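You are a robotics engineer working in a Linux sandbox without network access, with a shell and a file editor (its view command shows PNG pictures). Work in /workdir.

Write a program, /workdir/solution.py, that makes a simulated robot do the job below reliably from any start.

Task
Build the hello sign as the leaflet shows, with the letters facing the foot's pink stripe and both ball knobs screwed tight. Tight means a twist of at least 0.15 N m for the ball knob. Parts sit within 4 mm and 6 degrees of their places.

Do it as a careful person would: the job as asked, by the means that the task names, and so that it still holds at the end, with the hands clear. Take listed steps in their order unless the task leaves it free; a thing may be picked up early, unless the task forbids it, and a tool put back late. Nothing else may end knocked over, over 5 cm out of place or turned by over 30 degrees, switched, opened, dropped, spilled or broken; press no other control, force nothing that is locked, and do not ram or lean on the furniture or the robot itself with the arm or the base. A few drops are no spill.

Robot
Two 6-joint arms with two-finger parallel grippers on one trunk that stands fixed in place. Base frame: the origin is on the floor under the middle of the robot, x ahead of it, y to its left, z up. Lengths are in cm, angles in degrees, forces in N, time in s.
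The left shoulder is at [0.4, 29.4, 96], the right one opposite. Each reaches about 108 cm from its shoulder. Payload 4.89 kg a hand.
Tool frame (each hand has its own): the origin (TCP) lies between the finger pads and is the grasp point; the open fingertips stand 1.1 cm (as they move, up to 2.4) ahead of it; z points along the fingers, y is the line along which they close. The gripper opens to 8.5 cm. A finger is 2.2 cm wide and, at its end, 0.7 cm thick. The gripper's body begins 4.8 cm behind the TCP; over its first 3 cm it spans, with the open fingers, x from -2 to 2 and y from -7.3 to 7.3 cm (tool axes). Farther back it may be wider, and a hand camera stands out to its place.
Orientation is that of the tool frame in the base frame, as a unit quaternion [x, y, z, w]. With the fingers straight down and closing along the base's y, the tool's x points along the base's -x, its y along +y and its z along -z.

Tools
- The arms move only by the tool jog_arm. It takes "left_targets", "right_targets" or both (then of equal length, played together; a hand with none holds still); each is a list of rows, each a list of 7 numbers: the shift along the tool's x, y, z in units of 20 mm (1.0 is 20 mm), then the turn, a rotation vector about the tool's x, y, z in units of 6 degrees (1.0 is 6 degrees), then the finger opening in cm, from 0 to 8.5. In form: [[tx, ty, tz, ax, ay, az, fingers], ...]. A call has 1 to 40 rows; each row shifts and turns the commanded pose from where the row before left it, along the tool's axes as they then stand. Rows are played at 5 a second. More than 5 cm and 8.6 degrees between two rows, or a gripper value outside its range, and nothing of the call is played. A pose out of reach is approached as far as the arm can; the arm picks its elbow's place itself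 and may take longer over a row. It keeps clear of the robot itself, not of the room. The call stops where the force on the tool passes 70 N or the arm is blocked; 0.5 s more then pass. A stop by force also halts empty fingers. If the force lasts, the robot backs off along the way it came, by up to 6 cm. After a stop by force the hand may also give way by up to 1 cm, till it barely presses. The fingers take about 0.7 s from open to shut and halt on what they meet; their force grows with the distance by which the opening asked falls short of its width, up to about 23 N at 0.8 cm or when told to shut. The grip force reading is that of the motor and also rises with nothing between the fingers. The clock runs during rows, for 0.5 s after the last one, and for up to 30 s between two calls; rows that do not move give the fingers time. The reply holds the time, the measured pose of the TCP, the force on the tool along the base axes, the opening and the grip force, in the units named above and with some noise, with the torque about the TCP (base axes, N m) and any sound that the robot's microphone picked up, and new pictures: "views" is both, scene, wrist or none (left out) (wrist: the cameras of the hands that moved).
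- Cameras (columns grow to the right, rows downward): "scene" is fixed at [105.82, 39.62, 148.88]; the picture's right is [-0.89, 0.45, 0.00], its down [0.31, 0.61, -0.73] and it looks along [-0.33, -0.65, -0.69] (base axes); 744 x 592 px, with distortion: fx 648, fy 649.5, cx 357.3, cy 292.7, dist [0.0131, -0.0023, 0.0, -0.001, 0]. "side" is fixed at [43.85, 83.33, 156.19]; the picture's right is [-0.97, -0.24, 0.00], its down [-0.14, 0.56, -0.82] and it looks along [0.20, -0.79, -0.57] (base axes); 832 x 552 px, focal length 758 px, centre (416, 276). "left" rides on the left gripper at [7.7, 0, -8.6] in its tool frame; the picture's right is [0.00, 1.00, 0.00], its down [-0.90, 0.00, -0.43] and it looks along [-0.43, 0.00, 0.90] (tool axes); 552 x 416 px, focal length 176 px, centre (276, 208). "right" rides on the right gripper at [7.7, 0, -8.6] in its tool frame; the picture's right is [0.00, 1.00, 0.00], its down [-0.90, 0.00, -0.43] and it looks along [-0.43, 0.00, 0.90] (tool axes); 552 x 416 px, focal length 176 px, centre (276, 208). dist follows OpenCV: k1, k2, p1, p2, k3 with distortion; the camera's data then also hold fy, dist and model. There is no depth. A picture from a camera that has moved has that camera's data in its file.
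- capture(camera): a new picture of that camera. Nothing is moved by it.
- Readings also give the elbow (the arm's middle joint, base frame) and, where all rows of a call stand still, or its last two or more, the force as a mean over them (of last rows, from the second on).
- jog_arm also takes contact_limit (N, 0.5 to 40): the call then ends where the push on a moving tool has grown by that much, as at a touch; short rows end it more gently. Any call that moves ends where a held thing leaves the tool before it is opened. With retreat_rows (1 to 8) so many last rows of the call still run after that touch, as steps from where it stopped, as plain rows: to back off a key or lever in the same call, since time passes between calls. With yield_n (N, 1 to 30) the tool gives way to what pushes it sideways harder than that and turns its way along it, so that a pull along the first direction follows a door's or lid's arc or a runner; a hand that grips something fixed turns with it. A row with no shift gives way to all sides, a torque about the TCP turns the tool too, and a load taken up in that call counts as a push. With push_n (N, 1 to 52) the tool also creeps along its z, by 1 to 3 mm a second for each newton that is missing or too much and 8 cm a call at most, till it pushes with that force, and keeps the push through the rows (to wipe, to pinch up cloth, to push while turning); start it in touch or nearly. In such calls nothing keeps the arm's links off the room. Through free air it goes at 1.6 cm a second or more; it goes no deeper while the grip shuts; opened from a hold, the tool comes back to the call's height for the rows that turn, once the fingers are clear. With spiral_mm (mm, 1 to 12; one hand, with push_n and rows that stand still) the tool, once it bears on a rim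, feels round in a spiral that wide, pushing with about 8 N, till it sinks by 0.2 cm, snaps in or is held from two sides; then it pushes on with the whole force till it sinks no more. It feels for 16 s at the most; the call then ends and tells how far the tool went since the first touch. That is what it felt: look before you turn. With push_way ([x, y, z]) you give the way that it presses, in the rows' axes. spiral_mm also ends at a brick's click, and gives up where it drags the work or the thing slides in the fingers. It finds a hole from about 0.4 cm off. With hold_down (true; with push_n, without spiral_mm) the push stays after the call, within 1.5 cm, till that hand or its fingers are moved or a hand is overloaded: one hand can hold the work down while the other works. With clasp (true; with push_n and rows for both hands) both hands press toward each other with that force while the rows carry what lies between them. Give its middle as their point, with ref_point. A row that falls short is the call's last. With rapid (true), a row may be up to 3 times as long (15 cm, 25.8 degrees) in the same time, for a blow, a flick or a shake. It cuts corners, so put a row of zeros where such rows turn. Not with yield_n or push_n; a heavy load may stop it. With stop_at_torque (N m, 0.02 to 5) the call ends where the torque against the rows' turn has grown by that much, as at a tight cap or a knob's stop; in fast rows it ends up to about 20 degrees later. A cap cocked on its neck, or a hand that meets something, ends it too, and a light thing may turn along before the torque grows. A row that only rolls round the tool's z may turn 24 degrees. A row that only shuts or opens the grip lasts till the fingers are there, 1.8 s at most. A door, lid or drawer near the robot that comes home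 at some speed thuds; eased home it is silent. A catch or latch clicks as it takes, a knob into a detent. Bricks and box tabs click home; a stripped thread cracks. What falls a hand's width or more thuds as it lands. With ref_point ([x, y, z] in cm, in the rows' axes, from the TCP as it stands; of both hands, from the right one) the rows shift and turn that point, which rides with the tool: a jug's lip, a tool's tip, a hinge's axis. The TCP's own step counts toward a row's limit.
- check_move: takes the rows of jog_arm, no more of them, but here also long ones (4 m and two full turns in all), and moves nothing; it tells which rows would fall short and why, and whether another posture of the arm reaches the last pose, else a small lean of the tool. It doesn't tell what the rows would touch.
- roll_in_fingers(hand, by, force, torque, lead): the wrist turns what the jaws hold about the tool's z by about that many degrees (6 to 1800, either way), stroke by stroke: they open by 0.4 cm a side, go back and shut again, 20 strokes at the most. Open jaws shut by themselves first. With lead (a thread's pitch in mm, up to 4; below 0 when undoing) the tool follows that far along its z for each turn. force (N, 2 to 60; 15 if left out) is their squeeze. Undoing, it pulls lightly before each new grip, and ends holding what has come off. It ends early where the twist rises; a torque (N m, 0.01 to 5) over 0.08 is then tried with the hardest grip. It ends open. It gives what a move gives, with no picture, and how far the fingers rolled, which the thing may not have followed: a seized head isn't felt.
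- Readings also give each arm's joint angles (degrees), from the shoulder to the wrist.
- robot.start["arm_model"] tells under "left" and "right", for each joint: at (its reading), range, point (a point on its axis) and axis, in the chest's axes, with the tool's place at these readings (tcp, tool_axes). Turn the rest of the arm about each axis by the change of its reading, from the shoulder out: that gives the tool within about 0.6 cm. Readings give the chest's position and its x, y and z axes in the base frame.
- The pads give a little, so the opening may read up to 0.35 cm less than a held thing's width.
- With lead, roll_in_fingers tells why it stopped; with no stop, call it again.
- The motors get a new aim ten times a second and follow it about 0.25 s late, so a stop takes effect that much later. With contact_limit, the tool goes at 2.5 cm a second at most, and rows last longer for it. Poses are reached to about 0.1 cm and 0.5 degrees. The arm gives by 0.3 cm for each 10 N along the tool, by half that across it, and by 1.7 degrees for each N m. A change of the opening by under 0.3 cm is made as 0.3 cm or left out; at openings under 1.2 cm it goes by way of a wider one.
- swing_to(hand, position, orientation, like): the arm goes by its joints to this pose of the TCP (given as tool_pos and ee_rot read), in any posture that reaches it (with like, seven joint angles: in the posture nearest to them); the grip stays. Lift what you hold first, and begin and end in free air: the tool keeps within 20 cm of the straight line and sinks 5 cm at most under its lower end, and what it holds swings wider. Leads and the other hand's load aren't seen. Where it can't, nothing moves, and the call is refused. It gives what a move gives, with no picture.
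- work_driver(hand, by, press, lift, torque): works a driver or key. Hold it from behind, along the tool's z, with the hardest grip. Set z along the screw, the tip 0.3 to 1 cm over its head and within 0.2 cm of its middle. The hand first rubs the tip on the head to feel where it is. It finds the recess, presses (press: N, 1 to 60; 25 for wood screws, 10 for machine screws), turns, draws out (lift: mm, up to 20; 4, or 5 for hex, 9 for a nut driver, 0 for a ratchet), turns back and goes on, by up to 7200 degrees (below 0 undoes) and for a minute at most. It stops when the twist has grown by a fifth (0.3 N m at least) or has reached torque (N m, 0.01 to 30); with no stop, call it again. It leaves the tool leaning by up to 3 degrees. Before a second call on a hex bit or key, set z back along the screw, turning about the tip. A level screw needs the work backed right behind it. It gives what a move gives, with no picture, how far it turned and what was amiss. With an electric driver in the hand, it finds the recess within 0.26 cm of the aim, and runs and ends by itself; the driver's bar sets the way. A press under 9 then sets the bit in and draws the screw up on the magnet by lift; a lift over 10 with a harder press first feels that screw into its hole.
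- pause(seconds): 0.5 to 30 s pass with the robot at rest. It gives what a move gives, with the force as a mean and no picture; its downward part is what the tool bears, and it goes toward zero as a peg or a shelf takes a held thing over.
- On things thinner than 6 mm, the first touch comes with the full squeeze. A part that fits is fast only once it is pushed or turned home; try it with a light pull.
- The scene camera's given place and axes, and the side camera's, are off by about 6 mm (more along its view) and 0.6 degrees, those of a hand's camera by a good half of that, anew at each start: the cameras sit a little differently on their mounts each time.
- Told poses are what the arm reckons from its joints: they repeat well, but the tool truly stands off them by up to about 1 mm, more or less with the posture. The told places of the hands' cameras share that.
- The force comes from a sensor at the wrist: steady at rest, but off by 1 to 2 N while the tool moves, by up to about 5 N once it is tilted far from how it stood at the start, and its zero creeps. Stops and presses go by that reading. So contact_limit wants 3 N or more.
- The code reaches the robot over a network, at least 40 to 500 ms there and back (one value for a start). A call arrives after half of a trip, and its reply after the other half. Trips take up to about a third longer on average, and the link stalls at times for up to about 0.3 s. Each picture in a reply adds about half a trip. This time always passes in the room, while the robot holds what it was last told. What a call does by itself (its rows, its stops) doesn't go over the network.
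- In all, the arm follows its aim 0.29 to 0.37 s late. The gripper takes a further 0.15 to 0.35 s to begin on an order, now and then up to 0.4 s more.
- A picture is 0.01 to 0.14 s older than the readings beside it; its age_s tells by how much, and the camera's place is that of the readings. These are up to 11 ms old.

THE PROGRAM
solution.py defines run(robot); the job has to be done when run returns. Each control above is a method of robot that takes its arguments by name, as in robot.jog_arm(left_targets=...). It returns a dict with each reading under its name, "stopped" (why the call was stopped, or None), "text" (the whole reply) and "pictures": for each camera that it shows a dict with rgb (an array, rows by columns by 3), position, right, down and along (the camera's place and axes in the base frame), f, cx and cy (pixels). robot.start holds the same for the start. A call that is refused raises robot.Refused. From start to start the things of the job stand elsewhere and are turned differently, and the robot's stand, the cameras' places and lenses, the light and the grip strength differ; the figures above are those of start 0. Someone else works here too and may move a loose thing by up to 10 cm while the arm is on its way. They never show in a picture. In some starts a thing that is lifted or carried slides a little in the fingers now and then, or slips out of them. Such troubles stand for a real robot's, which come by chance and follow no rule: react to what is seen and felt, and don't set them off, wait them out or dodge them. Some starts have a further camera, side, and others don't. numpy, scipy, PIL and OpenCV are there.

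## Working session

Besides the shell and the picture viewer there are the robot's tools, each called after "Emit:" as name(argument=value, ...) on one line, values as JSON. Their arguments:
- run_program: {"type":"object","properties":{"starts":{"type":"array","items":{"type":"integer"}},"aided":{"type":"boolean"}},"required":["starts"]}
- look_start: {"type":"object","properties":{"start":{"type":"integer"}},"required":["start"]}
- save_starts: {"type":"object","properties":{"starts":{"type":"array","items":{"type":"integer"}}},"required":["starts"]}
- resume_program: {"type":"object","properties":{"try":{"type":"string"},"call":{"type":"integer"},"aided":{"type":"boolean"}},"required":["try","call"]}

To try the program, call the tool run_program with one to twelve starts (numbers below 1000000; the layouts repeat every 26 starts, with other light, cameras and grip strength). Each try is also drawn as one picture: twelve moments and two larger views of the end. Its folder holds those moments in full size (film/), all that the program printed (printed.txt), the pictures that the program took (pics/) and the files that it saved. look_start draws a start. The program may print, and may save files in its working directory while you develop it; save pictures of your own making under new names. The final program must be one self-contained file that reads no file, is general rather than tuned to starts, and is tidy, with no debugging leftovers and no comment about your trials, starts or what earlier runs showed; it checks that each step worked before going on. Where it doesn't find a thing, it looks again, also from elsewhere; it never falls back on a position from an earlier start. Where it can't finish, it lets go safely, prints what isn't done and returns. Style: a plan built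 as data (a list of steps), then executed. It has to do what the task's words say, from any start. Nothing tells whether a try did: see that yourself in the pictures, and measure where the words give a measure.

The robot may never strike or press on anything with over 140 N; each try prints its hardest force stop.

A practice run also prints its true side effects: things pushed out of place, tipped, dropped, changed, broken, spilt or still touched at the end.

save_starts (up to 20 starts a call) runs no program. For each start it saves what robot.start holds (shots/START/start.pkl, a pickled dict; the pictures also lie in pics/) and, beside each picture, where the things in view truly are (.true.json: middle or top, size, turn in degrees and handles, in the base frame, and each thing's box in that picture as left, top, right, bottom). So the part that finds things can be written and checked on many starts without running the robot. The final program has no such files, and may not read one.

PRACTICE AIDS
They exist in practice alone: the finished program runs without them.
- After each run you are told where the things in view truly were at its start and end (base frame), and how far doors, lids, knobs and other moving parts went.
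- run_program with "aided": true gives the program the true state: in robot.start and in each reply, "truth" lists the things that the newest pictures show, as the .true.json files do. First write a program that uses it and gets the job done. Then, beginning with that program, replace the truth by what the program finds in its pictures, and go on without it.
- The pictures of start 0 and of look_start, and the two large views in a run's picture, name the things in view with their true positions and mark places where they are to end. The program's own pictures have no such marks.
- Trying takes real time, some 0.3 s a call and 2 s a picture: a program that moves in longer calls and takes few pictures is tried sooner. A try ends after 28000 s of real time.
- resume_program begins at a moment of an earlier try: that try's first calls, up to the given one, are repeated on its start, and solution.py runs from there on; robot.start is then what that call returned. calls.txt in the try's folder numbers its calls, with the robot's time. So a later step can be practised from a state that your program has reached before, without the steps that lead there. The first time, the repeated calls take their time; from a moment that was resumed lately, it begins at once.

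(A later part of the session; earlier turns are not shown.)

```bash
cd /workdir && for s in 11 6; do echo == $s; grep "red tulip\|drag<drag<pick_up<bring<\|yellow" runs/043_start$s/log.txt | awk '$2>400 || $1>400' | sed "s/'push_way'.*}//; s/  */ /g" | cut -c1-150 | head -42; done
```

```text
== 11
FIND 32 red tulip 12 lead 115 like 308 0.75 [ 63.64 -51.47 88.8 ] err [-0.06 -0.07 -0. ] yaw 154 tilt 0/1
FIND 32 yellow tulip 12 lead 72 like 187 0.73 [ 60.86 -40.79 83.8 ] err [-0.04 -0.09 -0. ] yaw 145 tilt 0/0
REFIT 408 check_bench red tulip True like 44 0.88 moved 0.24 0.1 | err [-0.02 -0.06 -0. ] yaw 153 tilt 0/1 -> err [ 0.11 -0.26 -0. ] yaw 153 tilt 0/1
CARRY 408 red tulip table cost 13.7 g 17 2.4 slants 45 41 wider 0.0 to [ 87.35 -14.14 74.3 ]
FIND 421 red tulip 2 lead 120 like 182 0.98 [ 85.96 -28.31 75.2 ] err [-0.03 -0.13 -0.01] yaw 92 tilt 86/86
STEP 447 plug in the yellow tulip t 1192.5 cpu 111
REFIT 453 check_bench yellow tulip True like 70 0.98 moved 0.19 0.1 | err [-0.05 -0.09 -0. ] yaw 146 tilt 0/0 -> err [-0.01 -0.27 -0. ] yaw 146 tilt 0
CARRY 453 yellow tulip last cost 2.1 g 9 2.4 slants 30 30 wider 0.0 to [ 74.22 -22.05 74.6 ]
REFIT 463 sight_held yellow tulip True like 84 0.98 moved 0.33 1.3 | err [ 0.18 -0.18 -0.11] yaw 161 tilt 0/0 -> err [ 0.05 -0.09 0.07] yaw 161 tilt 1
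REFIT 479 confirm yellow tulip True like 50 0.96 moved 0.23 0.1 | err [-0.08 0.14 -0. ] yaw 164 tilt 0/0 -> err [-0.04 -0.04 0.14] yaw 164 tilt 0/0
STEP 479 plug in the red tulip t 1242.4 cpu 112
 487 jog_arm drag<drag<pick_up<bring<build_in 19 {'push_n': 7, 1266.9 [88.14, -33.14, 76.4] [-0.1, 1.4, -0.5] 0.0 
FIND 494 red tulip 2 lead 104 like 156 0.99 [ 85.88 -27.8 75.28] err [-0. -0.13 0.02] yaw -0 tilt 86/86
FIND 497 red tulip 3 lead 170 like 245 0.99 [ 85.86 -27.8 75.28] err [-0.01 -0.13 0.02] yaw -0 tilt 86/86
 503 jog_arm drag<drag<pick_up<bring<build_in 19 {'push_n': 7, 1306.0 [88.0, -32.67, 76.37] [0.0, 1.8, 0.6] 0.0 
FIND 510 red tulip 2 lead 95 like 136 0.97 [ 86.39 -27.75 75.24] err [-0.05 -0.04 -0.01] yaw -0 tilt 86/86
FIND 514 red tulip 3 lead 180 like 249 0.99 [ 86.4 -27.8 75.24] err [-0.04 -0.09 -0.01] yaw -0 tilt 86/86
 520 jog_arm drag<drag<pick_up<bring<build_in 19 {'push_n': 7, 1344.1 [88.51, -32.51, 76.36] [-0.2, 1.8, 0.0] 0.0 
FIND 527 red tulip 2 lead 102 like 164 0.97 [ 87.05 -27.79 75.28] err [-0.05 -0.05 0.02] yaw 10 tilt 86/86
FIND 530 red tulip 3 lead 157 like 252 0.98 [ 87.04 -27.79 75.28] err [-0.07 -0.04 0.02] yaw 11 tilt 86/86
 535 jog_arm drag<drag<pick_up<bring<build_in 37 {'push_n': 7, 1383.7 [87.51, -39.71, 76.34] [0.4, 5.4, 5.9] 0.0 
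FIND 542 red tulip 2 lead 82 like 104 0.98 [ 87.75 -27.84 75.35] err [-0.11 -0.12 0.09] yaw 168 tilt 86/86
FIND 545 red tulip 3 lead 140 like 181 0.99 [ 87.76 -27.86 75.35] err [-0.11 -0.12 0.09] yaw 168 tilt 86/86
 551 jog_arm drag<drag<pick_up<bring<build_in 27 {'push_n': 7, 1421.2 [87.75, -35.68, 76.37] [-0.5, 4.7, 5.3] 0.0 
FIND 558 red tulip 2 lead 102 like 139 0.98 [ 88.45 -28.21 75.32] err [-0.09 -0.04 0.08] yaw 164 tilt 86/86
FIND 561 red tulip 3 lead 166 like 221 0.99 [ 88.45 -28.21 75.32] err [-0.08 -0.05 0.08] yaw 164 tilt 86/86
 567 jog_arm drag<drag<pick_up<bring<build_in 37 {'push_n': 7, 1466.1 [88.47, -40.16, 76.4] [-0.4, 6.0, 7.4] 0.0 
FIND 574 red tulip 2 lead 82 like 102 0.97 [ 89.35 -29.42 75.31] err [-0.15 0.04 0.25] yaw -179 tilt 88/86
FIND 576 red tulip 3 lead 130 like 191 0.91 [ 89.26 -29.43 75.31] err [-0.03 -0.08 0.25] yaw 179 tilt 88/86
REFIT 581 check_bench red tulip True like 180 0.93 moved 0.11 0.2 | err [-0.03 -0.08 0.25] yaw 179 tilt 88/86 -> err [-0.1 -0.16 0.25] yaw 179 tilt 88
CARRY 581 red tulip last cost 4.4 g 17 2.4 slants 43 45 wider 0.0 to [ 78.42 -22.02 74.6 ]
REFIT 589 sight_held red tulip True like 112 0.97 moved 0.52 1.8 | err [-0.02 0.24 0.27] yaw -112 tilt 0/1 -> err [-0.03 -0.04 0.27] yaw -112 tilt 1/1
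REFIT 598 confirm red tulip True like 74 0.95 moved 0.09 0.7 | err [ 0.04 -0.02 -0. ] yaw -113 tilt 0/1 -> err [-0.06 -0.07 0.07] yaw -113 tilt 1/1
PRINT 624 FINAL post 0.08/2/0, post 0.06/2/0, O 0.10/0/0, L 0.10/0/0, L 0.10/0/0, E 0.10/0/0, H 0.10/0/0, rail 0.00/1/0, knob 0.08/0/0, knob 0.07/0/0,
== 6
FIND 39 red tulip 14 lead 123 like 424 0.72 [ 64.17 -48.08 88.8 ] err [-0.03 -0.08 -0. ] yaw 119 tilt 0/1
FIND 39 yellow tulip 14 lead 111 like 340 0.71 [ 63.93 -37.08 83.8 ] err [-0.07 -0.08 -0. ] yaw 153 tilt 0/0
REFIT 424 check_bench red tulip True like 93 0.96 moved 0.16 0.2 | err [-0.03 -0.08 -0. ] yaw 123 tilt 0/1 -> err [-0.13 -0.2 -0. ] yaw 122 tilt 0/1
CARRY 424 red tulip table cost 13.6 g 17 2.4 slants 45 41 wider 0.0 to [89.54 -7.23 74.3 ]
FIND 439 red tulip 2 lead 89 like 130 0.97 [ 88.04 -21.29 75.2 ] err [-0.06 -0.12 -0.01] yaw 90 tilt 86/86
STEP 466 plug in the yellow tulip t 1221.5 cpu 108
REFIT 472 check_bench yellow tulip True like 52 0.83 moved 0.12 0.1 | err [-0.05 -0.08 -0. ] yaw 154 tilt 0/0 -> err [-0.14 -0.16 -0. ] yaw 154 tilt 0
CARRY 472 yellow tulip last cost 2.1 g 9 2.4 slants 30 30 wider 0.0 to [ 74.91 -17.42 74.6 ]
REFIT 480 sight_held yellow tulip True like 91 0.94 moved 0.21 0.2 | err [ 0.09 -0.1 -0.02] yaw 154 tilt 0/1 -> err [ 0.01 -0.1 0.16] yaw 154 tilt 0/1
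REFIT 488 confirm yellow tulip True like 55 0.97 moved 0.25 0.3 | err [-0.1 0.1 -0. ] yaw 154 tilt 0/0 -> err [-0.09 -0.08 0.18] yaw 154 tilt 0/0
STEP 488 plug in the red tulip t 1256.0 cpu 109
 495 jog_arm drag<drag<pick_up<bring<build_in 19 {'push_n': 7, 1276.2 [90.18, -26.53, 76.48] [-1.3, -0.2, 2.1] 0.0 
FIND 501 red tulip 2 lead 95 like 151 0.99 [ 86.74 -20.95 75.24] err [-0.09 -0.16 -0.04] yaw -10 tilt 86/86
FIND 505 red tulip 3 lead 171 like 247 0.99 [ 86.71 -20.95 75.24] err [-0.1 -0.16 -0.04] yaw -10 tilt 86/86
 512 jog_arm drag<drag<pick_up<bring<build_in 19 {'push_n': 7, 1311.8 [90.51, -25.33, 76.9] [-1.8, -1.3, 1.0] 0.0 
FIND 520 red tulip 2 lead 68 like 120 0.98 [ 87.66 -20.95 75.22] err [-0.09 -0.15 -0.05] yaw -5 tilt 86/86
FIND 524 red tulip 3 lead 148 like 208 0.97 [ 87.67 -20.94 75.22] err [-0.08 -0.14 -0.05] yaw -5 tilt 86/86
 532 jog_arm drag<drag<pick_up<bring<build_in 26 {'push_n': 7, 1360.4 [90.91, -28.87, 76.49] [-3.5, 2.3, 7.2] 0.0 
FIND 539 red tulip 2 lead 80 like 125 0.99 [ 88.36 -21.13 75.22] err [-0.14 -0.14 -0.06] yaw 180 tilt 86/86
FIND 544 red tulip 3 lead 131 like 210 0.99 [ 88.37 -21.12 75.22] err [-0.12 -0.13 -0.06] yaw 180 tilt 86/86
 552 jog_arm drag<drag<pick_up<bring<build_in 19 {'push_n': 7, 1404.0 [93.39, -22.06, 76.92] [-1.9, -0.7, 0.8] 0.0 
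FIND 559 red tulip 2 lead 93 like 151 0.96 [ 88.93 -21.09 75.22] err [-0.15 -0.21 -0.04] yaw -1 tilt 86/86
FIND 563 red tulip 3 lead 174 like 267 0.99 [ 88.99 -21.03 75.22] err [-0.08 -0.15 -0.04] yaw -2 tilt 86/86
 569 jog_arm drag<drag<pick_up<bring<build_in 19 {'push_n': 7, 1440.8 [91.16, -26.33, 77.19] [-1.5, -1.1, 0.6] 0.0 
FIND 576 red tulip 2 lead 93 like 148 0.97 [ 89.56 -21.28 75.21] err [-0.16 -0.17 -0.04] yaw 9 tilt 86/86
FIND 579 red tulip 3 lead 192 like 253 0.99 [ 89.58 -21.28 75.21] err [-0.15 -0.16 -0.04] yaw 9 tilt 86/86
 586 jog_arm drag<drag<pick_up<bring<build_in 19 {'push_n': 7, 1480.0 [85.1, -22.72, 77.17] [-2.2, -1.8, 0.7] 0.0 
FIND 593 red tulip 2 lead 75 like 117 0.98 [ 88.51 -20.57 75.23] err [-0.05 -0.17 -0.05] yaw 179 tilt 86/86
 599 jog_arm drag<drag<pick_up<bring<build_in 19 {'push_n': 7, 1505.7 [93.09, -23.48, 76.84] [-1.7, -0.9, 1.0] 0.0 
FIND 606 red tulip 2 lead 93 like 143 0.96 [ 89.6 -20.91 75.23] err [-0.11 -0.11 -0.07] yaw 6 tilt 86/86
 612 jog_arm drag<drag<pick_up<bring<build_in 19 {'push_n': 7, 1537.1 [91.67, -26.27, 76.92] [-1.5, -1.3, 0.8] 0.0 
FIND 620 red tulip 2 lead 91 like 146 0.94 [ 90.24 -21. 75.12] err [-0.17 -0.2 -0.11] yaw 22 tilt 86/86
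FIND 625 red tulip 3 lead 150 like 231 0.96 [ 90.27 -21.01 75.12] err [-0.16 -0.2 -0.11] yaw 23 tilt 86/86
 632 jog_arm drag<drag<pick_up<bring<build_in 19 {'push_n': 7, 1588.8 [85.98, -24.02, 76.87] [-1.5, -1.4, 0.9] 0.0 
FIND 638 red tulip 2 lead 68 like 108 0.97 [ 87.01 -19.55 75.26] err [-0.09 -0.22 -0.03] yaw 172 tilt 86/86
 644 jog_arm drag<drag<pick_up<bring<build_in 26 {'push_n': 7, 1614.9 [92.79, -26.1, 76.41] [-4.6, 0.4, 7.0] 0.0 
PRINT 646 Trouble while trying to plug in the red tulip: the red tulip cannot be taken.
FIND 650 red tulip 2 lead 28 like 51 0.88 [ 93.44 -11.41 88.8 ] err [1.64 2.79 7.5 ] yaw 98 tilt 0/86
FIND 654 red tulip 3 lead 98 like 154 0.98 [ 88.57 -20.01 75.31] err [-0.12 -0.13 0.02] yaw 13 tilt 86/86
FIND 657 red tulip 4 lead 180 like 259 0.99 [ 88.57 -20.02 75.31] err [-0.11 -0.14 0.02] yaw 13 tilt 86/86
 662 jog_arm drag<drag<pick_up<bring<build_in 19 {'push_n': 7, 1653.6 [90.67, -25.51, 76.44] [-2.0, -1.3, 1.2] 0.0 
FIND 669 red tulip 2 lead 104 like 161 0.98 [ 89.14 -20.26 75.15] err [-0.14 -0.21 -0.02] yaw -119 tilt 87/86
```

```bash
cd /workdir && ls && wc -l dev/*.py | grep -v resume && cat mkd.sh
```

```text
__pycache__
cases.py
dev
drops.py
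e1.py
ed.py
ends.py
hops.py
k0.py
knobs.py
lg.py
lib.py
mk.sh
mkcases.py
mkd.sh
mkr.py
mock.py
par.sh
pics
runs
sh.py
shots
solution.py
st2f.py
start0
stuck.py
t1.py
t10.py
t11.py
t12.py
t13.py
t14.py
t15.py
t2.py
t20.py
t21.py
t22.py
t23.py
t24.py
t25.py
t26.py
t27.py
t3.py
t30.py
t31.py
t32.py
t33.py
t34.py
t35.py
t36.py
t3p.py
t4.py
t40.py
t41.py
t42.py
t43.py
t44.py
t45.py
t46.py
t47.py
t48.py
t49.py
t5.py
t50.py
t51.py
t52.py
t53.py
t54.py
t55.py
t6.py
t60.py
t61.py
t62.py
t63.py
t64.py
t65.py
t66.py
t67.py
t68.py
t69.py
t7.py
t70.py
t8.py
t9.py
tr.py
v
   183 dev/a_geom.py
    96 dev/b_arm.py
   260 dev/c_kit.py
   290 dev/d_plan.py
    86 dev/e_arm.py
   447 dev/f_see.py
   211 dev/g_bench.py
   191 dev/h_eyes.py
   452 dev/i_build.py
    24 dev/x1.py
    15 dev/x10.py
    22 dev/x11.py
    38 dev/x2.py
    26 dev/x3.py
    19 dev/x4.py
    27 dev/x5.py
    18 dev/x6.py
    13 dev/x7.py
     9 dev/x8.py
     5 dev/x9.py
    60 dev/x_base.py
    99 dev/x_lab.py
    88 dev/x_log.py
    34 dev/x_t1.py
    30 dev/x_t2.py
    30 dev/x_t2b.py
    26 dev/x_t3.py
    21 dev/x_t4.py
    28 dev/x_truth.py
  2848 total
#!/bin/bash
./mk.sh a_geom.py b_arm.py c_kit.py d_plan.py e_arm.py f_see.py g_bench.py h_eyes.py i_build.py "$@"
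```

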